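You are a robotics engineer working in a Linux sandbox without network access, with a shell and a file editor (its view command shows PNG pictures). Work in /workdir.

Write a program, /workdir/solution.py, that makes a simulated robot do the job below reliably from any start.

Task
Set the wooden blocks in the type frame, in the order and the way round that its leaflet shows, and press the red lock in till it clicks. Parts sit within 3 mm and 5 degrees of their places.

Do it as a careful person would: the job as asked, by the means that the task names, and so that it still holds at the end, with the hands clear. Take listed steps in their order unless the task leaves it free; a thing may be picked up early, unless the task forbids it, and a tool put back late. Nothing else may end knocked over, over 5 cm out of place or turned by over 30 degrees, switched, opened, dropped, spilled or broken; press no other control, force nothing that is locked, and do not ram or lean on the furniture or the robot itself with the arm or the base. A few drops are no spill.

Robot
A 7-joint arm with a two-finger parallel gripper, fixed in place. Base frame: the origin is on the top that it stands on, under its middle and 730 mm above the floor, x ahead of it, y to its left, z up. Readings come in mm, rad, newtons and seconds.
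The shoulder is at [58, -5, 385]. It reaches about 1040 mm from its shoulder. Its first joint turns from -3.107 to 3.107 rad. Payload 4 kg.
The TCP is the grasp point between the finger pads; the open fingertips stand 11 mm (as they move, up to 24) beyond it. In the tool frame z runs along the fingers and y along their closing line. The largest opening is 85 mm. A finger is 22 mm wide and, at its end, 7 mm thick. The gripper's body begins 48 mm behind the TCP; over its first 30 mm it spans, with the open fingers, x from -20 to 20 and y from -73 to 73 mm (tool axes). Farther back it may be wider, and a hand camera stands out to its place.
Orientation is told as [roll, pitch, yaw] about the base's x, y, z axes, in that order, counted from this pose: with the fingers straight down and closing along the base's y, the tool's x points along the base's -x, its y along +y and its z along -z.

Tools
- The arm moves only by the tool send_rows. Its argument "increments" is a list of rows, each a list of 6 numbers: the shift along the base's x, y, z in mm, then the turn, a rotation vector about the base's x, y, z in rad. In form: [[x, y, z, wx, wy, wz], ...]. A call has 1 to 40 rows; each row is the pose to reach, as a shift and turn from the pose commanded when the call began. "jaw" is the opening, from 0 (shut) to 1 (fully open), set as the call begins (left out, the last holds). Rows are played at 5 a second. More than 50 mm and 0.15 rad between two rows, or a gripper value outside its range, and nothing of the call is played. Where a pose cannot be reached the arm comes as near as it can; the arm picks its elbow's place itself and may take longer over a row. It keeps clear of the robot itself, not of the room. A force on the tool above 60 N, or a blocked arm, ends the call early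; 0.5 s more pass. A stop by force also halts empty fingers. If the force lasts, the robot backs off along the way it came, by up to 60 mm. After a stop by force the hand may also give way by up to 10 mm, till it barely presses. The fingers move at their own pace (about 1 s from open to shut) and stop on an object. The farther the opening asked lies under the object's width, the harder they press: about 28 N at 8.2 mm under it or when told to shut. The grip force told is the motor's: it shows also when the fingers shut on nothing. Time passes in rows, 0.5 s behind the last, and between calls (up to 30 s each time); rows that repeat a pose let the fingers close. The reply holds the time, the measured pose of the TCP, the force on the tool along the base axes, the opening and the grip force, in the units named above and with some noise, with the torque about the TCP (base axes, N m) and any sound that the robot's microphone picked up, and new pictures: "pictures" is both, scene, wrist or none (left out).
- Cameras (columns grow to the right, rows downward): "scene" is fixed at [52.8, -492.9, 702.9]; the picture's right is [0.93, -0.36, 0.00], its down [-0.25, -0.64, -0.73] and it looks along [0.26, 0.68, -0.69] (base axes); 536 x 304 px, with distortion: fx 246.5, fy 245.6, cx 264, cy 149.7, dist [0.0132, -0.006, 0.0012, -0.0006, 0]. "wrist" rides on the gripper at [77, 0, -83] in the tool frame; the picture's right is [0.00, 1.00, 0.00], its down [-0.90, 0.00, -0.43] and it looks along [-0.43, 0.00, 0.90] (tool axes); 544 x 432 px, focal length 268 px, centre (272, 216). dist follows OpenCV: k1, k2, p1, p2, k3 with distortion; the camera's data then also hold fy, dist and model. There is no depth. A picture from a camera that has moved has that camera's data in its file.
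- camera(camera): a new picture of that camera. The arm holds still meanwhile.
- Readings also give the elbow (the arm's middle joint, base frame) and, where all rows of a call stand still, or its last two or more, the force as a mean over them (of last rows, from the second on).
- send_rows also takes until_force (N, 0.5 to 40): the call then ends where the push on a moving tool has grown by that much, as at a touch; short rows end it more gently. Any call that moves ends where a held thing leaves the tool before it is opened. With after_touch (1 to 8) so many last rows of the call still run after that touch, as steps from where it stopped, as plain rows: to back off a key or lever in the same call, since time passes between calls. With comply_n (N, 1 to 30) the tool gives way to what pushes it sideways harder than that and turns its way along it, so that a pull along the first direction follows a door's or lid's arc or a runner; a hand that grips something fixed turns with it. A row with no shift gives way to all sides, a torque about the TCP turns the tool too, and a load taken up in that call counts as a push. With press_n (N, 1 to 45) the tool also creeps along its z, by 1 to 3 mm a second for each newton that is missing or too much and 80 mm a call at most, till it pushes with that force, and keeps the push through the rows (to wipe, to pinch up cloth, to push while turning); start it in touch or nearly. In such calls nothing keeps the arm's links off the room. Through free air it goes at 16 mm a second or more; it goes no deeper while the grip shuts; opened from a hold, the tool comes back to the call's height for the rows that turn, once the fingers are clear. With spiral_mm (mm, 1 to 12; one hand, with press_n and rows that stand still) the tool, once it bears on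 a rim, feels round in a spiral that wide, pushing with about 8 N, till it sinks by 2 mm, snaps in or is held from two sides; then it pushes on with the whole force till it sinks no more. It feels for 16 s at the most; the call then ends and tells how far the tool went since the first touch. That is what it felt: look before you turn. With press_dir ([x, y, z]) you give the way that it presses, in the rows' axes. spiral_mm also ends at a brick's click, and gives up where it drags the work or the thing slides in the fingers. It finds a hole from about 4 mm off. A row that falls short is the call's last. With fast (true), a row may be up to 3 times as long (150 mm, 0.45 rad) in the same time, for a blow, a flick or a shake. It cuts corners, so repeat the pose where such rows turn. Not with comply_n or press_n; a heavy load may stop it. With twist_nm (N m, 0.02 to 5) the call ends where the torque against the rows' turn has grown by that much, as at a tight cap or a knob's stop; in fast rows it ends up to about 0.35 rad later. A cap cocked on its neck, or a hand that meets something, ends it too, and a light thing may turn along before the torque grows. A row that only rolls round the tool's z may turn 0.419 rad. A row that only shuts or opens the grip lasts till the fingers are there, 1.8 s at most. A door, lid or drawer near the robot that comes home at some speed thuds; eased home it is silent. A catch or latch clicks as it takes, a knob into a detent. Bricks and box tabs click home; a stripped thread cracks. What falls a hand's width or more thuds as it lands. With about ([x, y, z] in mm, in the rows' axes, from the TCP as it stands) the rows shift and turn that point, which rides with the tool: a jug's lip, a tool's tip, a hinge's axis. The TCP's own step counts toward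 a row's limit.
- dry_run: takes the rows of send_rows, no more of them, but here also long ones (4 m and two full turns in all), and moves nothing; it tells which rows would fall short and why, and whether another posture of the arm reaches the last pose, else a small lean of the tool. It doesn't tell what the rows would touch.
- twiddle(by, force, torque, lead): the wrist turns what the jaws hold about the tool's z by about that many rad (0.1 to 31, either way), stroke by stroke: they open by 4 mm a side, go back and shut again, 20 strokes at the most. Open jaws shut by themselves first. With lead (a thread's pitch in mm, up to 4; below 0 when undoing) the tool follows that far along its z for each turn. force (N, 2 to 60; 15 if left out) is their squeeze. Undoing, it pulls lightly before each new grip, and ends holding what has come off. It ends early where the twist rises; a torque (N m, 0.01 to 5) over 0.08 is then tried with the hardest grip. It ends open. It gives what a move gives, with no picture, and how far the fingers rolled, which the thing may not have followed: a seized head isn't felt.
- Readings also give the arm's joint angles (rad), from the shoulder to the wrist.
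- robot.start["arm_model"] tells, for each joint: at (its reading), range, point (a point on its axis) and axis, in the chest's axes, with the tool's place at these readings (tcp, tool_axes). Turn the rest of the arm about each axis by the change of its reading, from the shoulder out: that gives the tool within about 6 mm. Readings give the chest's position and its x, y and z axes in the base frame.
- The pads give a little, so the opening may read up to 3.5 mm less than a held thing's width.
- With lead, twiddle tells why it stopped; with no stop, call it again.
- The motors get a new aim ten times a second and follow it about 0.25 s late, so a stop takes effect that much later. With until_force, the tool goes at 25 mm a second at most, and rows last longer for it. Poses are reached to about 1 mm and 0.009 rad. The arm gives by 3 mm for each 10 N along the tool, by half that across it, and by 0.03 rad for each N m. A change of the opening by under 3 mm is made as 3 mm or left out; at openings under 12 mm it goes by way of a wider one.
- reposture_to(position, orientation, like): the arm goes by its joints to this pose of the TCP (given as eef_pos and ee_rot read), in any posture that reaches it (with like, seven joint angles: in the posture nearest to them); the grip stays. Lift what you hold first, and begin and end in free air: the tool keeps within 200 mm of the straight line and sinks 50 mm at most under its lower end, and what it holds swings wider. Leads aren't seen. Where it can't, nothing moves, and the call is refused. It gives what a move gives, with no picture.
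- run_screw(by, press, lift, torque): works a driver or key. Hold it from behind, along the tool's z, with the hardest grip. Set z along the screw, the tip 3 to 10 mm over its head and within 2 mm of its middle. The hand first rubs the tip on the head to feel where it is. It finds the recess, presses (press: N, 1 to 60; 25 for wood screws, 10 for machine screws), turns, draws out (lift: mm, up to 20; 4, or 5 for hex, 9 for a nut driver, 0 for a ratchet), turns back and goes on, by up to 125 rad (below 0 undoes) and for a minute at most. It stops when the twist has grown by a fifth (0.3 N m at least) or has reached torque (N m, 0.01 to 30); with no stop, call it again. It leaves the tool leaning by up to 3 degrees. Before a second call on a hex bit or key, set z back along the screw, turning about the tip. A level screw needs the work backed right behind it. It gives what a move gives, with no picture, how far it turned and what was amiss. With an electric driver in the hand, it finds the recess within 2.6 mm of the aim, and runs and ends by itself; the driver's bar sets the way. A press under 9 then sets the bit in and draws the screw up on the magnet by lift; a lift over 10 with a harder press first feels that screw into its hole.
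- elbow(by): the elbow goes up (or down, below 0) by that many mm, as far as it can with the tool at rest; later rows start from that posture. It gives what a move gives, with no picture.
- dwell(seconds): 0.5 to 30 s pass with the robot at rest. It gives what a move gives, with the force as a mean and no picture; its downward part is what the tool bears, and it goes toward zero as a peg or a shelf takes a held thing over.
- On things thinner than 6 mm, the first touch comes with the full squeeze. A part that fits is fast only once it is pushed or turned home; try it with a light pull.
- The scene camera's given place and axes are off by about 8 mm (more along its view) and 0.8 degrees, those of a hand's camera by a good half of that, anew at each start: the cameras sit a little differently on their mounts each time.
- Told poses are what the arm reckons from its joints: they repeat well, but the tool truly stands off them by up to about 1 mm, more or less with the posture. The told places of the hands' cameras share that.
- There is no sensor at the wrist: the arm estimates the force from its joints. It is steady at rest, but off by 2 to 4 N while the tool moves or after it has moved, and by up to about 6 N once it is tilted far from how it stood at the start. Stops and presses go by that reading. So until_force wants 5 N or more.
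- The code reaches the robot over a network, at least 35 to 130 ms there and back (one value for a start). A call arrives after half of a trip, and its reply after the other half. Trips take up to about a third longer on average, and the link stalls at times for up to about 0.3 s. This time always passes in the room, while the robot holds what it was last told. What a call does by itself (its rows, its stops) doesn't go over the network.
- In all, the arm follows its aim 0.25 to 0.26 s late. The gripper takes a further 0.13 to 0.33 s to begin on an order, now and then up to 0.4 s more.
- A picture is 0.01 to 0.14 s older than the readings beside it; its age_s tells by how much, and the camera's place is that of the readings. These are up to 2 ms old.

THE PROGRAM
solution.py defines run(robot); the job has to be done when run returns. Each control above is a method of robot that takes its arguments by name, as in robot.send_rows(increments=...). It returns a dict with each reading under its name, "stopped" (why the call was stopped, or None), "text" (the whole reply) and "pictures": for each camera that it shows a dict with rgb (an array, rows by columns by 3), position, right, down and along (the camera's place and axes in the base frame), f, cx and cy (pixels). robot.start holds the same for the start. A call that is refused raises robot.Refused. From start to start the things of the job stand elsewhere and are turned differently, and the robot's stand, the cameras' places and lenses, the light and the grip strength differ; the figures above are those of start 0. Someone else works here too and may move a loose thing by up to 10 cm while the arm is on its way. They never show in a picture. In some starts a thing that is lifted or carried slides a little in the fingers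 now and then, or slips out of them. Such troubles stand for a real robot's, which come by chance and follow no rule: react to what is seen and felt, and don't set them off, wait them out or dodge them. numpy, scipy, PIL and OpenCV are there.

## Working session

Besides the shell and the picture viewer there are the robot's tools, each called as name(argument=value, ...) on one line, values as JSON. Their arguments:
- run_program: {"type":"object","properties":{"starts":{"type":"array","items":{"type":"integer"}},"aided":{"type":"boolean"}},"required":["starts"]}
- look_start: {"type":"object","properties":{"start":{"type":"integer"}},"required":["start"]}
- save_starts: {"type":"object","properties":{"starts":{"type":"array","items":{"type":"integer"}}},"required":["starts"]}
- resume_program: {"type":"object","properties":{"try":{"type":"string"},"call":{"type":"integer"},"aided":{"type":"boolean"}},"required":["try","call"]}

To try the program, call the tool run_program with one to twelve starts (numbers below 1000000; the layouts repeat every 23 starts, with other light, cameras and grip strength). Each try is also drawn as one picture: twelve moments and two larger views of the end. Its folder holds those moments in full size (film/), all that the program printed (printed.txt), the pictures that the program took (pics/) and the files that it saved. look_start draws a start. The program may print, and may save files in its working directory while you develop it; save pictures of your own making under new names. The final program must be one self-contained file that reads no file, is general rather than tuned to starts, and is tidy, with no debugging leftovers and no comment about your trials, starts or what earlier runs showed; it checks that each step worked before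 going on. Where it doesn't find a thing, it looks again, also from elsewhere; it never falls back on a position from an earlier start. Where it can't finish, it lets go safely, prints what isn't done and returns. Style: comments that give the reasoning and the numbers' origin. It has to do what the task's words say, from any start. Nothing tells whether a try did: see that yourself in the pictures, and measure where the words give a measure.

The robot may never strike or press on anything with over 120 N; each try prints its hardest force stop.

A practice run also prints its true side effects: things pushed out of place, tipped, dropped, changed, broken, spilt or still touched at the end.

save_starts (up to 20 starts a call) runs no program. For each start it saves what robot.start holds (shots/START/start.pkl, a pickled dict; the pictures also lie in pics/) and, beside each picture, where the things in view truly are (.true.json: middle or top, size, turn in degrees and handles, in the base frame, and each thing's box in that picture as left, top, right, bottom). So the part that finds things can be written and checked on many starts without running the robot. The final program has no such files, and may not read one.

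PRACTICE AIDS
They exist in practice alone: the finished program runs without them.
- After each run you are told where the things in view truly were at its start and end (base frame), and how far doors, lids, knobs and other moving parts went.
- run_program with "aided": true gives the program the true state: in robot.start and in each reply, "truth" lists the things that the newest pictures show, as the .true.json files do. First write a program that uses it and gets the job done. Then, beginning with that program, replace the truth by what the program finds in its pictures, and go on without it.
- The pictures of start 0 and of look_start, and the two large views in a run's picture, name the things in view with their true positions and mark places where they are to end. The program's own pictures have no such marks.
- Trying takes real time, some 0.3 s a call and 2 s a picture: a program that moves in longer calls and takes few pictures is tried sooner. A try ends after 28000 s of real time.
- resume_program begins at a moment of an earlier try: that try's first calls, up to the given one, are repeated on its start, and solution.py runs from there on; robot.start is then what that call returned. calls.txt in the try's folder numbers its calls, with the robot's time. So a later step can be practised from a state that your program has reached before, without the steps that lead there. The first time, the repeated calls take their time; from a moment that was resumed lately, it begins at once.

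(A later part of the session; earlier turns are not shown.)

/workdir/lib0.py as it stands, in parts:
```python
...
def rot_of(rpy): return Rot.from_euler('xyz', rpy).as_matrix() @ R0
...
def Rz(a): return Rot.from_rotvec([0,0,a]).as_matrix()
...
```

```bash
cd /workdir; head -c 9000 runs/004_start1/printed.txt | cut -c1-330; python3 -c "
import pickle,cv2,numpy as np
L=pickle.load(open('runs/004_start1/log.pkl','rb'))
ims=[r['pictures']['wrist']['rgb'][:,:,::-1].copy() for r in L if r['pictures']]
print(len(ims), L[-1].keys())
ims=[cv2.resize(i,None,fx=.6,fy=.6,interpolation=cv2.INTER_AREA) for i in ims]
for i,im in enumerate(ims): cv2.putText(im,str(i),(5,20),0,0.7,(0,0,255),2)
cv2.imwrite('tmp/a.png',np.vstack([np.hstack(ims[i*5:i*5+5]) for i in range(6)]))
"
```

```text
GO [485.2 248.4 386.5] err [0.1 0.  0.4] [ 0.002 -0.002  0.   ] q [0.422, 0.464, -0.168, 1.325, 0.077, 1.358, 2.553] ik [0.53 0.46 0.   1.33 0.   1.36 2.62] F [1.7, 0.0, 0.7] w 85.3 0.0 stop None ["joints allow a turn about the tool's z of: [6.283, -1.222]"]
POST [0.38 0.07 0.   1.87 0.   1.2  0.41] 0.6583108395211443
clock: 8.2
eef_pos: [360.1, 120.1, 380.3]
ee_rot: [0.0, 0.0, -2.356]
force: [1.4, -1.1, 0.1]
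wrist_torque: [-0.01, 0.26, -0.01]
width: 85.3
grasp_force: 0.0
joint angles: [0.438, 0.072, 0.066, 1.874, -0.005, 1.196, 0.414]
elbow: [90.1, 8.0, 805.2]
chest position: [-0.2, -0.0, 384.9]
chest axes: [[1.0, 0.0, 0.0], [0.0, 1.0, 0.0], [0.0, 0.0, 1.0]]
{'stopped': None, 'text': 'would fall short: row 2, 3 (row 2: joint 4 at its end (1 is at the shoulder); short by 146.0 mm and 0.0 rad; no clear posture reaches the last pose from here)', 'would fall short': 'row 2, 3 (row 2: joint 4 at its end (1 is at the shoulder); short by 146.0 mm and 0.0 rad; no clear posture reaches the l
GO [348.3 148.3 380. ] err [-0.4  0.5  0. ] [-0.0014 -0.0014  0.0002] q [0.492, 0.075, 0.021, 1.871, 0.0, 1.197, 0.314] ik [0.47 0.08 0.   1.87 0.   1.2  0.31] F [1.7, 0.0, -0.1] w 85.3 0.1 stop None ["joints allow a turn about the tool's z of: [3.316, -2.793]"]
GO [348.3 148.3 380. ] err [ 0.3 -0.5  0.4] [-0.0062 -0.0005 -0.0053] q [0.436, -0.119, 0.068, 2.103, -0.136, 0.887, 0.485] ik [ 0.35 -0.12  0.    2.1  -0.16  0.89  0.52] F [1.6, 0.3, -0.5] w 85.3 0.1 stop None ["joints allow a turn about the tool's z of: [3.665, -2.618]"]
GO [376.6 120.  330. ] err [0.1 0.3 0.1] [-0.0008  0.002   0.0006] q [0.431, 0.122, -0.113, 2.016, 0.25, 0.958, -1.396] ik [ 0.53  0.12  0.    2.02  0.23  0.95 -1.38] F [0.9, 0.4, 1.4] w 85.3 0.1 stop None ["joints allow a turn about the tool's z of: [1.745, -4.538]"]
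GO [348.3 148.3 330. ] err [-0.2  0.4 -0.6] [-0.0015 -0.0013  0.0012] q [0.164, 0.148, -0.351, 1.974, 0.061, 1.026, 1.744] ik [0.47 0.13 0.   1.98 0.   1.03 1.81] F [0.8, -0.4, -0.1] w 85.3 0.1 stop None ["joints allow a turn about the tool's z of: [4.887, -1.396]"]
GO [362.4 162.4 200. ] err [ 0.3  0.4 -0.4] [-0.0014  0.0014  0.0002] q [0.428, 0.417, -0.08, 2.136, 0.058, 0.592, 0.237] ik [0.49 0.41 0.   2.14 0.   0.59 0.3 ] F [0.8, -1.7, 0.7] w 85.3 0.2 stop None ["joints allow a turn about the tool's z of: [4.538, -4.014]"]
GO [362.4 162.4 200. ] err [ 0.3 -0.1  0.1] [-0.0028  0.     -0.0028] q [0.094, 0.475, -0.527, 2.124, 0.4, 0.639, 1.454] ik [0.49 0.41 0.   2.14 0.   0.59 1.87] F [-0.1, 0.4, 1.0] w 85.3 0.1 stop None ["joints allow a turn about the tool's z of: [6.109, -2.443]"]
GO [362.4 162.4 200. ] err [-0.1  0.1 -0.1] [ 0.0017 -0.0036  0.0012] q [-0.126, 0.574, -0.852, 2.122, 0.661, 0.728, 2.421] ik [0.49 0.41 0.   2.14 0.   0.59 3.1 ] F [0.8, 0.0, -0.6] w 85.3 0.1 stop None ["joints allow a turn about the tool's z of: [6.283, -1.222]"]
GO [362.4 162.4 200. ] err [ 0.4  0.3 -0.1] [ 0.0011  0.0043 -0.0018] q [0.206, 0.447, -0.368, 2.126, 0.269, 0.616, 1.021] ik [0.49 0.41 0.   2.14 0.   0.59 1.3 ] F [1.9, -0.1, -0.7] w 85.3 0.1 stop None ["joints allow a turn about the tool's z of: [5.585, -2.967]"]
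GO [362.4 162.4 200. ] err [ 0.4 -0.4  0. ] [ 0.0014  0.0014 -0.001 ] q [0.766, 0.422, 0.367, 2.149, -0.262, 0.614, -1.0] ik [ 0.49  0.41  0.    2.14  0.    0.59 -1.27] F [0.6, 0.4, 0.0] w 85.3 0.0 stop None ["joints allow a turn about the tool's z of: [2.967, -5.585]"]
GO [362.4 162.4 200. ] err [-0.4 -0.3  0.3] [ 0.002  -0.0003  0.001 ] q [0.958, 0.454, 0.625, 2.159, -0.44, 0.651, -1.742] ik [ 0.49  0.41  0.    2.14  0.    0.59 -2.2 ] F [0.8, -0.3, -0.3] w 85.3 0.2 stop None ["joints allow a turn about the tool's z of: [2.094, -6.283]"]
GO [362.4 162.4 100. ] err [ 0.1 -0.1  0.4] [-0.0014 -0.0014  0.001 ] q [0.606, 0.674, 0.157, 2.213, -0.363, 0.276, -0.915] ik [ 0.49  0.67  0.    2.21  0.    0.26 -1.27] F [0.7, 0.4, 0.6] w 85.3 0.1 stop None ["joints allow a turn about the tool's z of: [2.967, -5.585]"]
GO [362.4 162.4 100. ] err [0.4 0.3 0.4] [-0.0014 -0.0014  0.0002] q [0.396, 0.682, -0.129, 2.203, 0.314, 0.274, -0.014] ik [0.49 0.67 0.   2.21 0.   0.26 0.3 ] F [0.5, -1.4, -0.5] w 85.3 0.0 stop None ["joints allow a turn about the tool's z of: [4.538, -4.014]"]
GO [404.9 204.9  70. ] err [0.  0.3 0.4] [-0.0028 -0.      0.0002] q [0.443, 0.808, -0.131, 2.016, 0.297, 0.337, -0.03] ik [0.53 0.8  0.   2.02 0.   0.32 0.25] F [0.3, -2.6, -0.5] w 85.3 0.1 stop None ["joints allow a turn about the tool's z of: [4.363, -4.014]"]
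GO [426.1 226.1  70. ] err [ 0.1 -0.2  0.2] [0.002 0.002 0.001] q [0.564, 0.826, 0.023, 1.92, -0.051, 0.396, -0.517] ik [ 0.55  0.83  0.    1.92  0.    0.39 -0.56] F [0.9, 2.0, 0.4] w 85.3 0.1 stop None ["joints allow a turn about the tool's z of: [3.491, -4.712]"]
GO [426.1 226.1  70. ] err [ 0.3 -0.5  0.3] [0.0014 0.0042 0.003 ] q [0.679, 0.831, 0.194, 1.923, -0.361, 0.426, -0.998] ik [ 0.55  0.83  0.    1.92  0.    0.39 -1.33] F [0.6, -0.6, 0.6] w 85.3 0.2 stop None ["joints allow a turn about the tool's z of: [2.793, -5.411]"]
GO [426.1 226.1  70. ] err [-0.5 -0.1 -0.2] [ 0.0019 -0.0021  0.    ] q [0.815, 0.853, 0.389, 1.936, -0.668, 0.48, -1.555] ik [ 0.55  0.83  0.    1.92  0.    0.39 -2.16] F [0.1, -1.5, 1.0] w 85.3 0.2 stop None ["joints allow a turn about the tool's z of: [1.92, -6.283]"]
GO [390.7 190.7  70. ] err [-0.4  0.5 -0.2] [-0.0038 -0.0011 -0.0038] q [0.504, 0.787, -0.026, 2.084, 0.082, 0.272, -0.321] ik [ 0.52  0.79  0.    2.08  0.    0.27 -0.23] F [2.2, -0.2, 0.7] w 85.3 0.1 stop None ["joints allow a turn about the tool's z of: [4.014, -4.538]"]
GO [390.7 190.7  70. ] err [-0.1 -0.  -0.1] [-0.     -0.0028  0.0012] q [0.197, 0.855, -0.461, 2.073, 0.939, 0.431, 0.951] ik [0.52 0.79 0.   2.08 0.   0.27 1.84] F [-0.2, 0.8, 0.0] w 85.3 0.0 stop None ["joints allow a turn about the tool's z of: [6.109, -2.443]"]
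GO [320. 120.  70.] err [-0.3  0.  -0.5] [-0.      0.     -0.0018] q [0.421, 0.759, -0.056, 2.299, 0.38, 0.192, -0.058] ik [0.46 0.76 0.   2.3  0.17 0.18 0.15] F [1.5, 1.3, 0.4] w 85.3 0.1 stop None ["joints allow a turn about the tool's z of: [4.712, -4.014]"]
GO [249.3  49.3  70. ] err [-0.3  0.1  0.4] [-0.0013 -0.0041 -0.0006] q [0.442, 0.794, 0.028, 2.421, 0.412, 0.225, -0.051] ik [ 0.42  0.8   0.    2.42  0.47  0.24 -0.11] F [1.3, 0.2, -0.8] w 85.3 0.0 stop None ["joints allow a turn about the tool's z of: [4.887, -4.014]"]
GO [249.3  49.3  45. ] err [-0.8 -0.3 -0.1] [-0.0027 -0.0027 -0.0006] q [0.473, 0.885, 0.068, 2.414, 0.422, 0.136, -0.065] ik [ 0.42  0.88  0.    2.41  0.69  0.17 -0.32] F [1.1, 1.2, 0.5] w 85.3 0.2 stop None ["joints allow a turn about the tool's z of: [4.887, -4.189]"]
GO [320. 120. 150.] err [-0.3 -0.1  0.4] [-0.0014  0.0014  0.0002] q [0.386, 0.62, -0.176, 2.089, 0.253, 0.752, 0.028] ik [0.51 0.61 0.   2.1  0.12 0.73 0.17] F [0.6, 0.4, -0.2] w 85.3 0.1 stop None ["joints allow a turn about the tool's z of: [4.712, -4.189]"]
GO [461.4  63.4 100. ] err [ 0.2 -0.5 -0.1] [-0.0035  0.0007 -0.0048] q [0.021, 0.747, -0.192, 1.991, 0.325, 0.433, 0.323] ik [0.15 0.73 0.   2.   0.   0.41 0.63] F [0.7, -0.5, -1.4] w 85.3 0.0 stop None ["joints allow a turn about the tool's z of: [4.712, -3.491]"]
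GO [461.4  63.4 100. ] err [-0.6 -0.2  0. ] [ 0.001  -0.0048 -0.0001] q [0.511, 0.719, 0.286, 2.257, -0.241, -0.047, -0.489] ik [ 0.3   0.71  0.    2.24  1.75  0.2  -2.45] F [0.0, 0.4, -1.3] w 85.3 0.1 stop None ["joints allow a turn about the tool's z of: [3.84, -5.236]"]
GO [518. 120.  60.] err [-0.1  0.2 -0.7] [ 0.     0.    -0.001] q [0.62, 0.885, 0.323, 2.009, -0.305, 0.077, -0.548] ik [ 0.39  0.86  0.    2.    1.27  0.23 -2.05] F [0.3, -0.6, -0.6] w 85.3 0.1 stop None ["joints allow a turn about the tool's z of: [3.491, -5.236]"]
GO [419.  21.  80.] err [-0.4  0.2  0.4] [ 0.0025 -0.0044  0.003 ] q [0.098, 0.74, 0.059, 2.164, -0.18, 0.237, -0.291] ik [ 0.05  0.74  0.  
30 dict_keys(['stopped', 'text', 'clock', 'eef_pos', 'ee_rot', 'force', 'mean force', 'wrist_torque', 'width', 'grasp_force', 'joint angles', 'elbow', "joints allow a turn about the tool's z of", 'chest position', 'chest axes', 'truth', 'pictures'])
```

View /workdir/tmp/a.png

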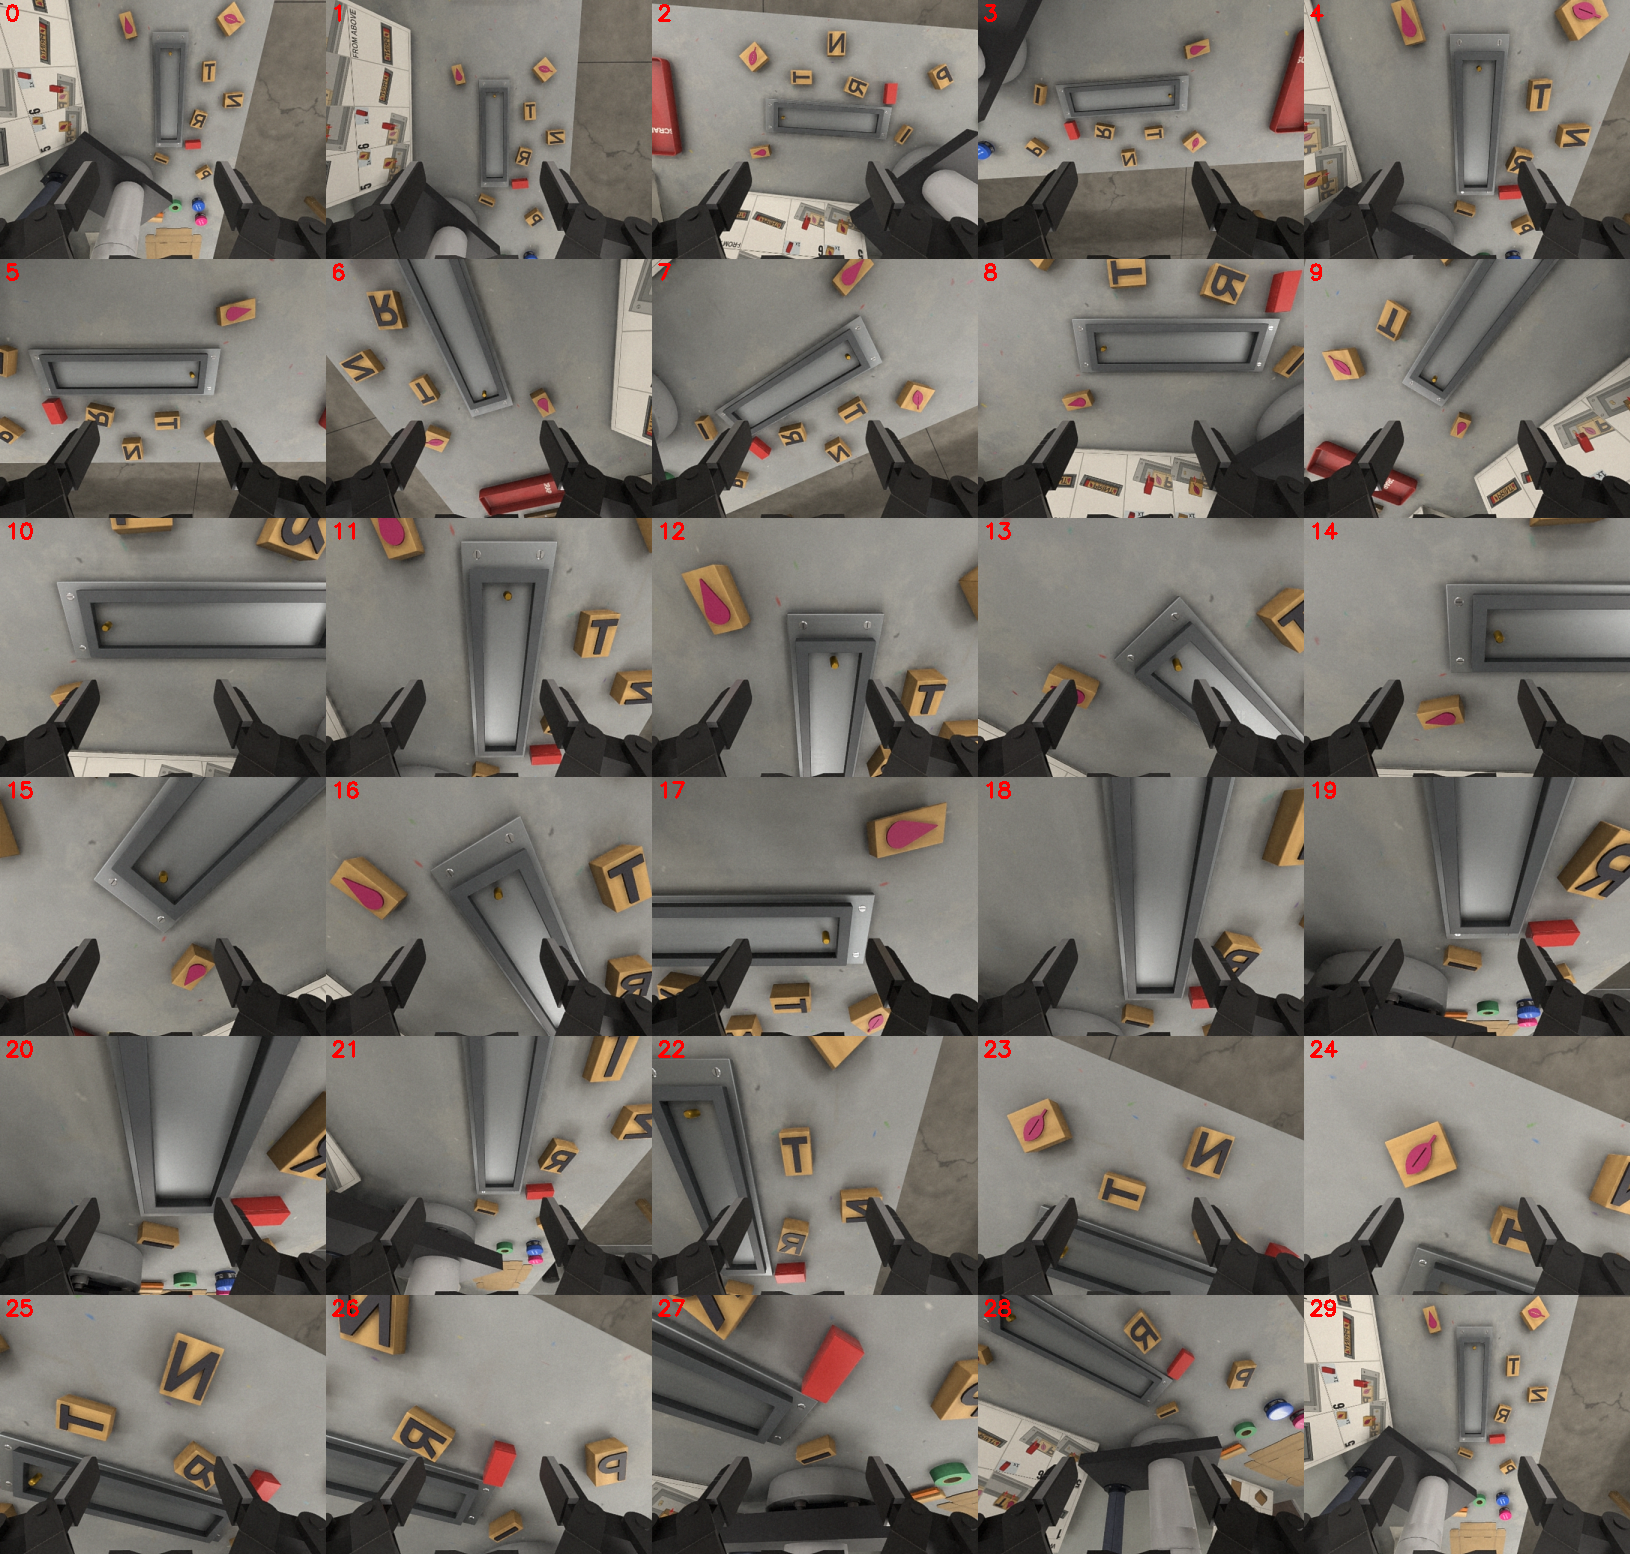

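```bash
cd /workdir; cat > dev.py <<'EOF'
import pickle,cv2,numpy as np
exec(open('/workdir/lib0.py').read())
def load(run):
    L=pickle.load(open(f'/workdir/runs/{run}/log.pkl','rb'))
    return [r for r in L if r.get('pictures') and 'wrist' in r['pictures']]
def proj(p,X):
    X=np.asarray(X,float)-p['position']; z=X@p['along']
    return np.stack([p['cx']+p['f']*(X@p['right'])/z,p['cy']+p['f']*(X@p['down'])/z],-1)
def rectify(p,c,th,z,half,res):
    u=np.array([np.cos(th),np.sin(th),0]); v=np.array([-u[1],u[0],0])
    a=np.arange(-half[0],half[0]+1e-6,res); b=np.arange(half[1],-half[1]-1e-6,-res)
    X=np.array([c[0],c[1],z])+a[None,:,None]*u+b[:,None,None]*v
    uv=(proj(p,X)-0.5).astype(np.float32)
    return cv2.remap(p['rgb'],uv[...,0],uv[...,1],cv2.INTER_CUBIC)[:,:,::-1].copy()
def grid(im,half,res,step=10):
    for k in range(-int(half[0]//step),int(half[0]//step)+1):
        x=int(round((k*step+half[0])/res)); cv2.line(im,(x,0),(x,10 if k%5 else 20),(0,0,255),1)
        if k%5==0: cv2.putText(im,str(k*step),(x,32),0,0.4,(0,0,255))
    for k in range(-int(half[1]//step),int(half[1]//step)+1):
        y=int(round((half[1]-k*step)/res)); cv2.line(im,(0,y),(10 if k%5 else 20,y),(0,0,255),1)
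        if k%5==0: cv2.putText(im,str(k*step),(22,y),0,0.4,(0,0,255))
    return im
EOF
python3 - <<'EOF'
exec(open('/workdir/dev.py').read())
L=load('004_start1')
ims=[grid(rectify(L[i]['pictures']['wrist'],(320,120),np.radians(45),14,(200,65),0.27),(200,65),0.27) for i in (8,5,11)]
cv2.imwrite('tmp/a.png',np.vstack(ims))
ims=[cv2.resize(L[i]['pictures']['wrist']['rgb'][:,:,::-1],None,fx=1.5,fy=1.5,interpolation=cv2.INTER_CUBIC) for i in (0,2,28,21)]
cv2.imwrite('tmp/b.png',np.vstack([np.hstack(ims[:2]),np.hstack(ims[2:])]))
EOF
```

```text
(no output)
```

View /workdir/tmp/a.png

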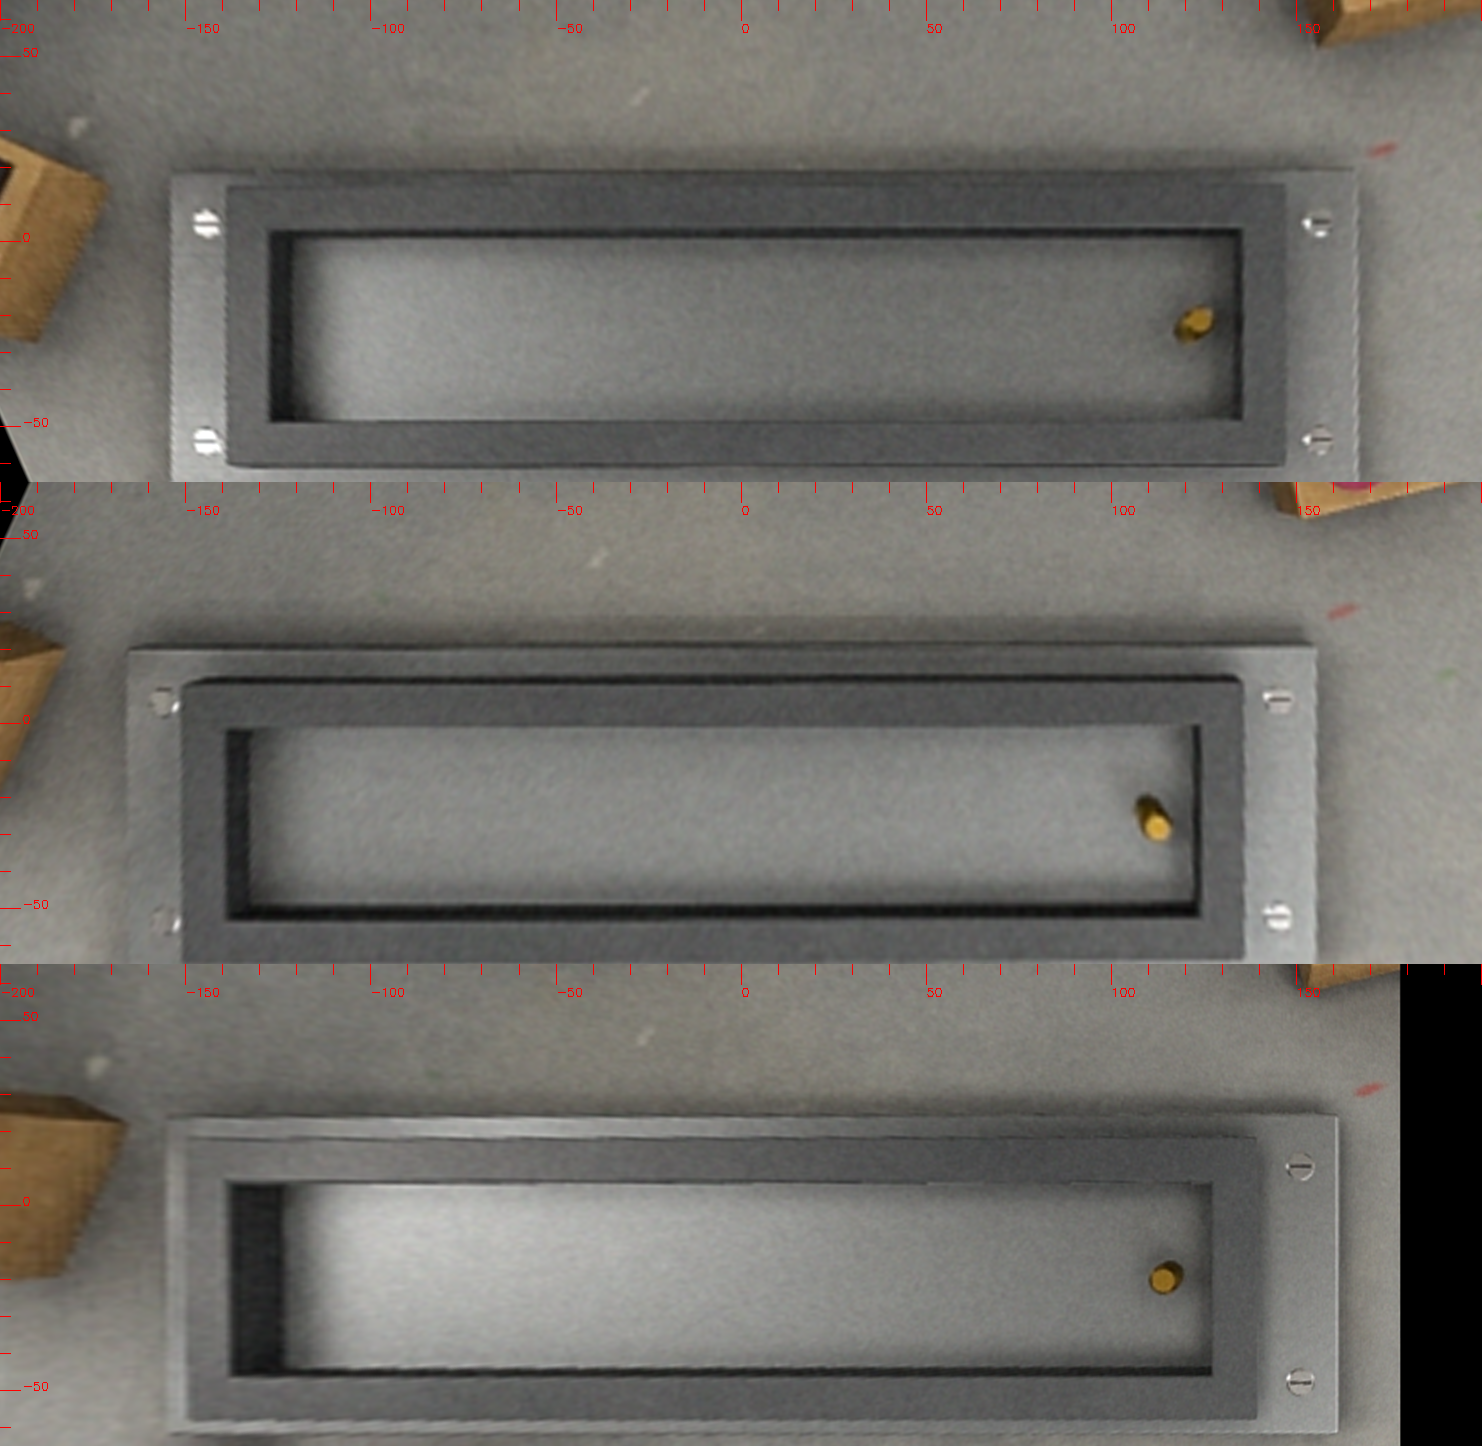

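View /workdir/tmp/b.png

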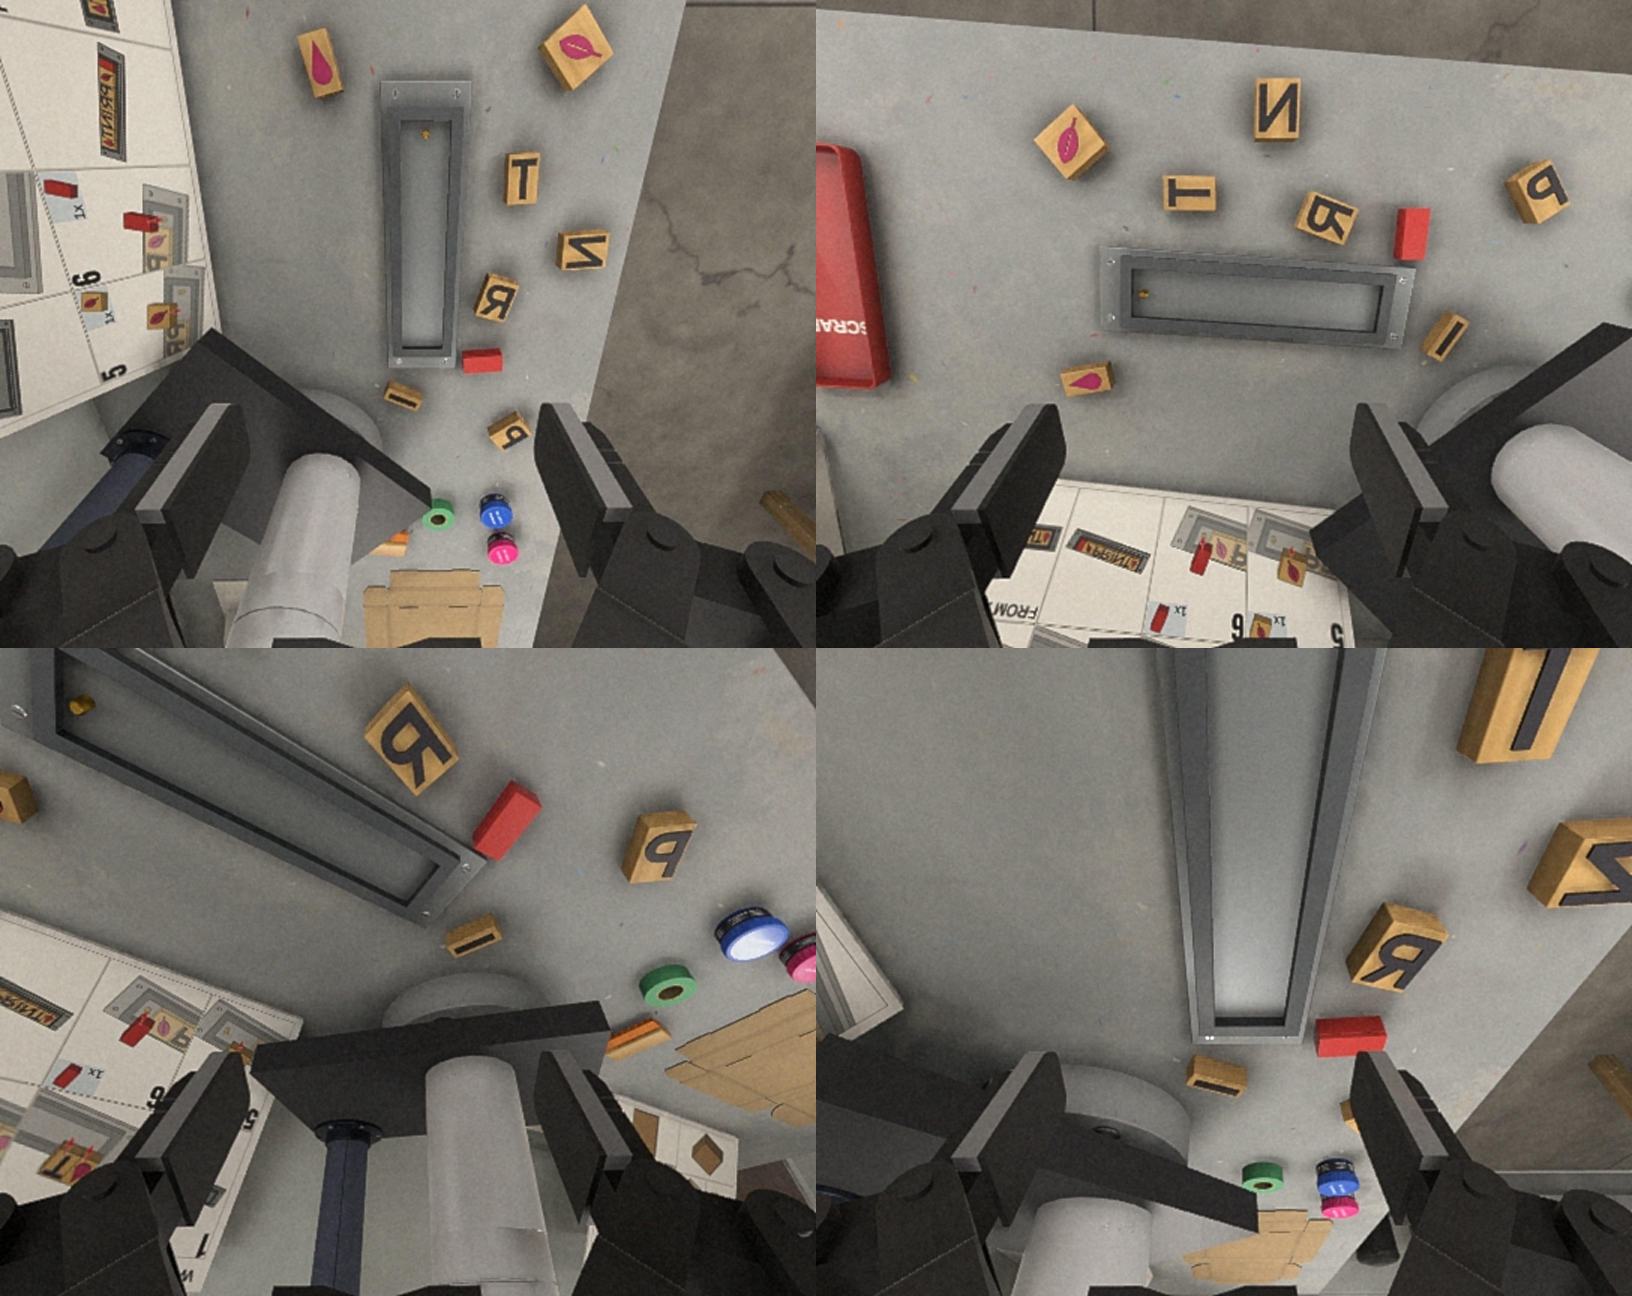

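```bash
cd /workdir; cat > cal.py <<'EOF'
exec(open('/workdir/dev.py').read())
from scipy.optimize import least_squares
from scipy.ndimage import map_coordinates
def campose(p): 
    R=np.array([p['right'],p['down'],p['along']]).T
    return np.array(p['position'],float),Rot.from_matrix(R).as_matrix()
def corr(t,R,m): return t+R@m[:3], R@Rot.from_rotvec(m[3:]).as_matrix()
F=267.8
def pj(t,R,X,f=F):
    Y=(X-t)@R; return Y[...,:2]/Y[...,2:]*f+[271.5,215.5]
def fingermask(uv):
    x=np.abs(uv[:,0]-272); y=uv[:,1]
    return ((x>75)&(y>255))|(y>410)|(x>266)|(y<5)
def search(img,uv,n,reach):
    s=np.arange(-reach-1,reach+1.01,0.5)
    tn=np.stack([-n[:,1],n[:,0]],1)
    prof=0
    for o in (-1.5,0,1.5):
        P=uv[:,None]+s[None,:,None]*n[:,None]+o*tn[:,None]
        prof=prof+cv2.remap(img,P[...,0].astype(np.float32),P[...,1].astype(np.float32),cv2.INTER_CUBIC)/3
    g=prof[:,2:]-prof[:,:-2]
    g=np.abs(g) if g.ndim==2 else np.linalg.norm(g,axis=2)
    s=s[1:-1]
    k=np.argmax(g[:,1:-1],1)+1; i=np.arange(len(k))
    a,b,c=g[i,k-1],g[i,k],g[i,k+1]
    ok=(b>=a)&(b>=c)
    return s[k]+0.25*np.clip((a-c)/(a-2*b+c-1e-9),-2,2),b*ok
def rect(a,b,z):
    C=np.array([[-a,-b,z],[a,-b,z],[a,b,z],[-a,b,z]]); return [(C[i],C[(i+1)%4]) for i in range(4)]
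OUT=np.array([[0,-1,0],[1,0,0],[0,1,0],[-1,0,0.]])
def model(d):
    il,iw,ol,ow,pl,pw,zr,zp=d
    P=[];D=[];K=[]
    for kind,(a,b,z) in enumerate([(il,iw,zr),(il,iw,zp),(ol,ow,zr),(ol,ow,zp),(pl,pw,zp),(pl,pw,0)]):
        for j,(p,q) in enumerate(rect(a,b,z)):
            n=40 if j%2==0 else 12
            s=np.linspace(0.1,0.9,n)[:,None]
            P.append(p+(q-p)*s); D.append(np.tile((q-p)/np.linalg.norm(q-p),(n,1))); K+= [(kind,j)]*n
    return np.vstack(P),np.vstack(D),np.array(K)
def run(runname,idx,fr0,d0):
    L=load(runname); V=[(campose(L[i]['pictures']['wrist']),cv2.cvtColor(L[i]['pictures']['wrist']['rgb'],cv2.COLOR_RGB2GRAY).astype(np.float32)) for i in idx]
    x=np.r_[np.zeros(6),fr0,d0,np.zeros(6*len(V))]
    def unpack(x): return x[:6],x[6:9],x[9:17],x[17:].reshape(-1,6)
    def pose(x,k):
        m,fr,d,e=unpack(x); (t,R),_=V[k]
        t,R=corr(*corr(t,R,e[k]),m); return t,R
    for it,reach in enumerate([10,8,6,4,3,2,2,2]):
        m,fr,d,e=unpack(x); P,D,K=model(d); Rf=Rz(fr[2]); tf=np.r_[fr[:2],0]
        W=P@Rf.T+tf; obs=[]
        for k,(_,img) in enumerate(V):
            t,R=pose(x,k); uv=pj(t,R,W); dd=pj(t,R,W+D@Rf.T)-uv; dd/=np.linalg.norm(dd,axis=1)[:,None]; n=np.stack([-dd[:,1],dd[:,0]],1)
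            c=(t-tf)@Rf
            nrm=OUT[K[:,1]]*np.where(K[:,0]<2,-1,1)[:,None]
            front=np.sum((c-P)*nrm,1)>0
            P2=P.copy(); P2[:,2]=np.array([d[7],d[6],d[7],d[6],0,d[7]])[K[:,0]]
            wid=np.abs(np.sum((pj(t,R,P2@Rf.T+tf)-uv)*n,1))
            ok=np.where(front,wid>3.5,K[:,0]%2==0)&~fingermask(uv)&((W-t)@R[:,2]>20)
            if it<3: ok=(K[:,0]==0)&~fingermask(uv)&((W-t)@R[:,2]>20)&~front
            ok&=~((K[:,0]>=4)&(K[:,1]%2==0)&~front)
            i=np.where(ok)[0]
            if len(i)==0: obs.append(None); continue
            s,g=search(img,uv[i],n[i],reach); good=g>5
            i=i[good]; obs.append((i,uv[i]+s[good,None]*n[i],n[i]))
        def res(x):
            m,fr,d,e=unpack(x); P,_,_=model(d); W=P@Rz(fr[2]).T+np.r_[fr[:2],0]; r=[]
            for k,o in enumerate(obs):
                if o is None: continue
                r.append(np.sum((pj(*pose(x,k),W[o[0]])-o[1])*o[2],1))
            return np.concatenate(r+[(e/[.5,.5,.5,.001,.001,.001]).ravel()*0.3,m/[5,5,5,.01,.01,.01]*.3,(d-d0)*(10 if it<3 else 0.01)])
        r=least_squares(res,x,loss='cauchy',f_scale=max(0.3,reach/8),x_scale='jac',max_nfev=15); x=r.x
        m,fr,d,e=unpack(x); print(it,np.round(m,4),np.round(fr,3),np.round(d,2),np.median(np.abs(r.fun)))
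    print(np.round(e[:,:3].std(0),2),np.round(e[:,3:].std(0),4))
    return x,[pose(x,k) for k in range(len(V))]
if __name__=='__main__':
    L=load('004_start1')
    for r in L[:8]:
        t,R=campose(r['pictures']['wrist']); Rt=rot_of(r['ee_rot']); print(np.round(Rt.T@(t-r['eef_pos']),2),np.round(Rot.from_matrix(Rt.T@R).as_rotvec(),4))
    idx=list(range(0,23))+[25,26,27,28]
    x,poses=run('004_start1',idx,np.array([335,102,np.radians(45)]),np.array([131,26,143,38,163,43,14,4.]))
    pickle.dump((x,dict(zip(idx,poses))),open('tmp/cal1.pkl','wb'))
EOF
time python3 cal.py
```

```text
[ 77.29   1.38 -83.4 ] [-0.3476 -0.3516  1.5421]
[ 77.2    1.01 -83.2 ] [-0.3484 -0.3492  1.5429]
[ 77.94  -0.41 -83.24] [-0.35   -0.3489  1.543 ]
[ 75.57   0.53 -83.35] [-0.3471 -0.3473  1.5427]
[ 77.12   1.08 -83.25] [-0.3473 -0.3501  1.5429]
[ 76.06   0.27 -83.05] [-0.3478 -0.3487  1.5416]
[ 76.18  -0.85 -83.21] [-0.3488 -0.3467  1.5428]
[ 76.33   0.88 -82.95] [-0.348  -0.3494  1.5421]
0 [ 4.990e-02  4.100e-02 -9.497e-01 -6.000e-04 -1.000e-04 -1.210e-02] [334.91  102.037   0.787] [131.01  26.06 143.    38.   163.    43.    13.98   4.  ] 0.4461635243508204
1 [ 4.990e-02  4.100e-02 -9.497e-01 -6.000e-04 -1.000e-04 -1.210e-02] [334.91  102.037   0.787] [131.01  26.06 143.    38.   163.    43.    13.98   4.  ] 0.43358585586219434
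2 [ 4.990e-02  4.100e-02 -9.497e-01 -6.000e-04 -1.000e-04 -1.210e-02] [334.91  102.037   0.787] [131.01  26.06 143.    38.   163.    43.    13.98   4.  ] 0.42167727276682193
3 [ 5.360e-02  4.000e-02 -9.495e-01 -6.000e-04 -1.000e-04 -1.210e-02] [334.908 102.039   0.787] [131.01  26.06 143.    38.   163.    42.99  13.98   4.01] 1.8240836588150513
4 [ 2.161e-01 -1.880e-02 -8.999e-01 -3.000e-04  5.000e-04 -9.900e-03] [334.756 102.111   0.791] [130.99  26.33 143.14  38.28 162.02  42.4   13.88   4.43] 0.38500838370486085
5 [ 2.161e-01 -1.880e-02 -8.999e-01 -3.000e-04  5.000e-04 -9.900e-03] [334.756 102.111   0.791] [130.99  26.33 143.14  38.28 162.02  42.4   13.88   4.43] 0.3366494457444408
6 [ 8.440e-02 -1.397e-01 -4.245e-01 -4.000e-04  7.000e-04 -7.400e-03] [334.891 102.205   0.791] [130.72  26.51 142.81  38.85 162.15  42.42  13.56   4.18] 0.20039642171949473
7 [ 8.480e-02 -1.398e-01 -4.231e-01 -4.000e-04  7.000e-04 -7.400e-03] [334.891 102.205   0.791] [130.72  26.51 142.81  38.85 162.15  42.42  13.56   4.18] 0.231805489491117
[2.35 2.97 6.18] [0.0054 0.0033 0.0052]
real	0m52.193s
user	1m1.402s
sys	0m1.345s
```

```bash
cd /workdir; python3 - <<'EOF'
import re
s=open('cal.py').read()
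s=s.replace("r=least_squares(res,x,loss='cauchy',f_scale=max(0.3,reach/8),x_scale='jac',max_nfev=15); x=r.x","x,rr=gn(res,x,len(res(x))-6*len(V)-14,max(0.3,reach/5))")
s=s.replace("np.median(np.abs(r.fun))","np.median(np.abs(rr))")
s=s.replace("def run(runname","""def gn(res,x,n,sc):
    r=res(x); J=np.array([(res(x+1e-5*e)-r)/1e-5 for e in np.eye(len(x))]).T; dx=np.zeros(len(x))
    for _ in range(10):
        rr=r+J@dx; w=np.ones(len(r)); w[:n]=0.1/(1+(rr[:n]/sc)**2) if _ else 0.1
        dx=-np.linalg.solve(J.T@(J*w[:,None]),J.T@(w*r))
    return x+dx,(r+J@dx)[:n]
def run(runname""")
s=s.replace("[10,8,6,4,3,2,2,2]","[12,10,6,4,3,2,2,1.5,1.5]")
s=s.replace("for r in L[:8]:","for r in L:").replace("print(np.round(Rt.T@(t-r['eef_pos']),2),np.round(Rot.from_matrix(Rt.T@R).as_rotvec(),4))","print(np.round(t-r['eef_pos']-Rt@[76.8,0,-83.2],2),r['eef_pos'])")
open('cal.py','w').write(s)
EOF
time python3 cal.py
```

```text
[ 1.32 -0.63  0.2 ] [347.9, 148.8, 380.0]
[ 0.98 -0.45  0.12] [348.6, 147.8, 380.4]
[ 1.11 -0.41  0.26] [376.7, 120.3, 330.1]
[ 1.21 -0.58  0.15] [348.1, 148.7, 329.4]
[ 0.99 -0.53  0.05] [362.7, 162.8, 199.6]
[ 0.71 -0.34 -0.15] [362.7, 162.3, 200.1]
[ 0.92 -0.5   0.01] [362.3, 162.5, 199.9]
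[ 0.96 -0.28 -0.25] [362.8, 162.7, 199.9]
[ 1.09 -0.27 -0.15] [362.8, 162.0, 200.0]
[ 0.95 -0.12  0.05] [362.0, 162.1, 200.3]
[ 1.31 -0.31  0.05] [362.5, 162.3, 100.4]
[ 1.02 -0.23  0.  ] [362.8, 162.7, 100.4]
[ 0.9  -0.35  0.05] [404.9, 205.2, 70.4]
[ 0.94 -0.19 -0.15] [426.2, 225.9, 70.2]
[ 1.03 -0.19 -0.29] [426.4, 225.6, 70.3]
[ 1.04 -0.31 -0.15] [425.6, 226.0, 69.8]
[ 1.12 -0.56  0.  ] [390.3, 191.2, 69.8]
[ 1.16 -0.48 -0.05] [390.6, 190.7, 69.9]
[ 1.28 -0.1   0.48] [319.7, 120.0, 69.5]
[ 0.82 -0.4  -0.38] [249.0, 49.4, 70.4]
[ 0.94 -0.48  0.11] [248.5, 49.0, 44.9]
[ 1.17 -0.56 -0.09] [319.7, 119.9, 150.4]
[ 1.27 -0.44 -0.17] [461.6, 62.9, 99.9]
[ 1.34 -0.64 -0.17] [460.8, 63.2, 100.0]
[ 1.47 -0.5   0.12] [517.9, 120.2, 59.3]
[ 1.28 -0.47 -0.03] [418.6, 21.2, 80.4]
[ 1.17 -0.34  0.05] [334.1, -64.0, 80.1]
[ 0.87 -0.52  0.17] [249.8, -35.8, 80.5]
[ 1.04 -0.34  0.26] [348.1, 7.1, 249.7]
[ 1.16 -0.34  0.11] [347.8, 148.2, 380.4]
0 [ 4.8129e+00 -2.0936e+00 -6.3892e+00 -3.1600e-02  5.7000e-03 -1.6600e-02] [332.281  98.423   0.799] [131.    26.02 143.    38.   163.    43.    14.     4.  ] 0.5034150032544158
1 [ 4.6951 -2.0107 -6.6106 -0.0309  0.0083 -0.0176] [332.154  98.069   0.802] [131.    26.02 143.    38.   163.    43.    14.     4.  ] 0.41455273831236433
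2 [ 5.4444 -1.9288 -2.4588 -0.0286  0.0157 -0.0226] [331.454  97.541   0.81 ] [131.  26. 143.  38. 163.  43.  14.   4.] 0.33423274121924446
3 [ 5.492  -1.9511 -0.2922 -0.0231  0.0159 -0.0196] [331.397  97.471   0.807] [131.12  26.51 142.86  38.17 162.86  43.03  12.19   3.46] 0.7759898353810382
4 [ 5.4132 -2.2703  1.4383 -0.0215  0.0159 -0.0177] [331.351  97.61    0.806] [130.94  26.48 142.55  38.21 164.75  43.35  11.08   2.28] 0.5221195407316193
5 [ 5.1007 -3.4464  4.4387 -0.0196  0.0159 -0.0159] [330.944  97.748   0.805] [130.91  26.62 142.69  38.36 165.73  43.     7.72  -1.05] 0.4568198484086698
6 [ 4.8054 -3.2058  5.4905 -0.0174  0.0162 -0.0152] [330.854  97.887   0.804] [130.7   26.55 142.75  38.47 165.93  43.     7.16  -1.61] 0.3817711749500511
7 [ 4.4018 -3.5049  6.7745 -0.0165  0.016  -0.0129] [330.794  98.398   0.802] [130.51  26.57 142.49  38.51 165.8   43.     5.89  -2.78] 0.3694277560073529
8 [ 4.2627 -3.1253  7.4238 -0.0154  0.0159 -0.0119] [330.803  98.511   0.802] [130.2   26.5  142.27  38.52 165.45  42.31   5.88  -2.92] 0.30841191923998934
[0.61 0.76 0.28] [0.0007 0.0006 0.0003]
real	0m6.768s
user	0m8.160s
sys	0m0.380s
```

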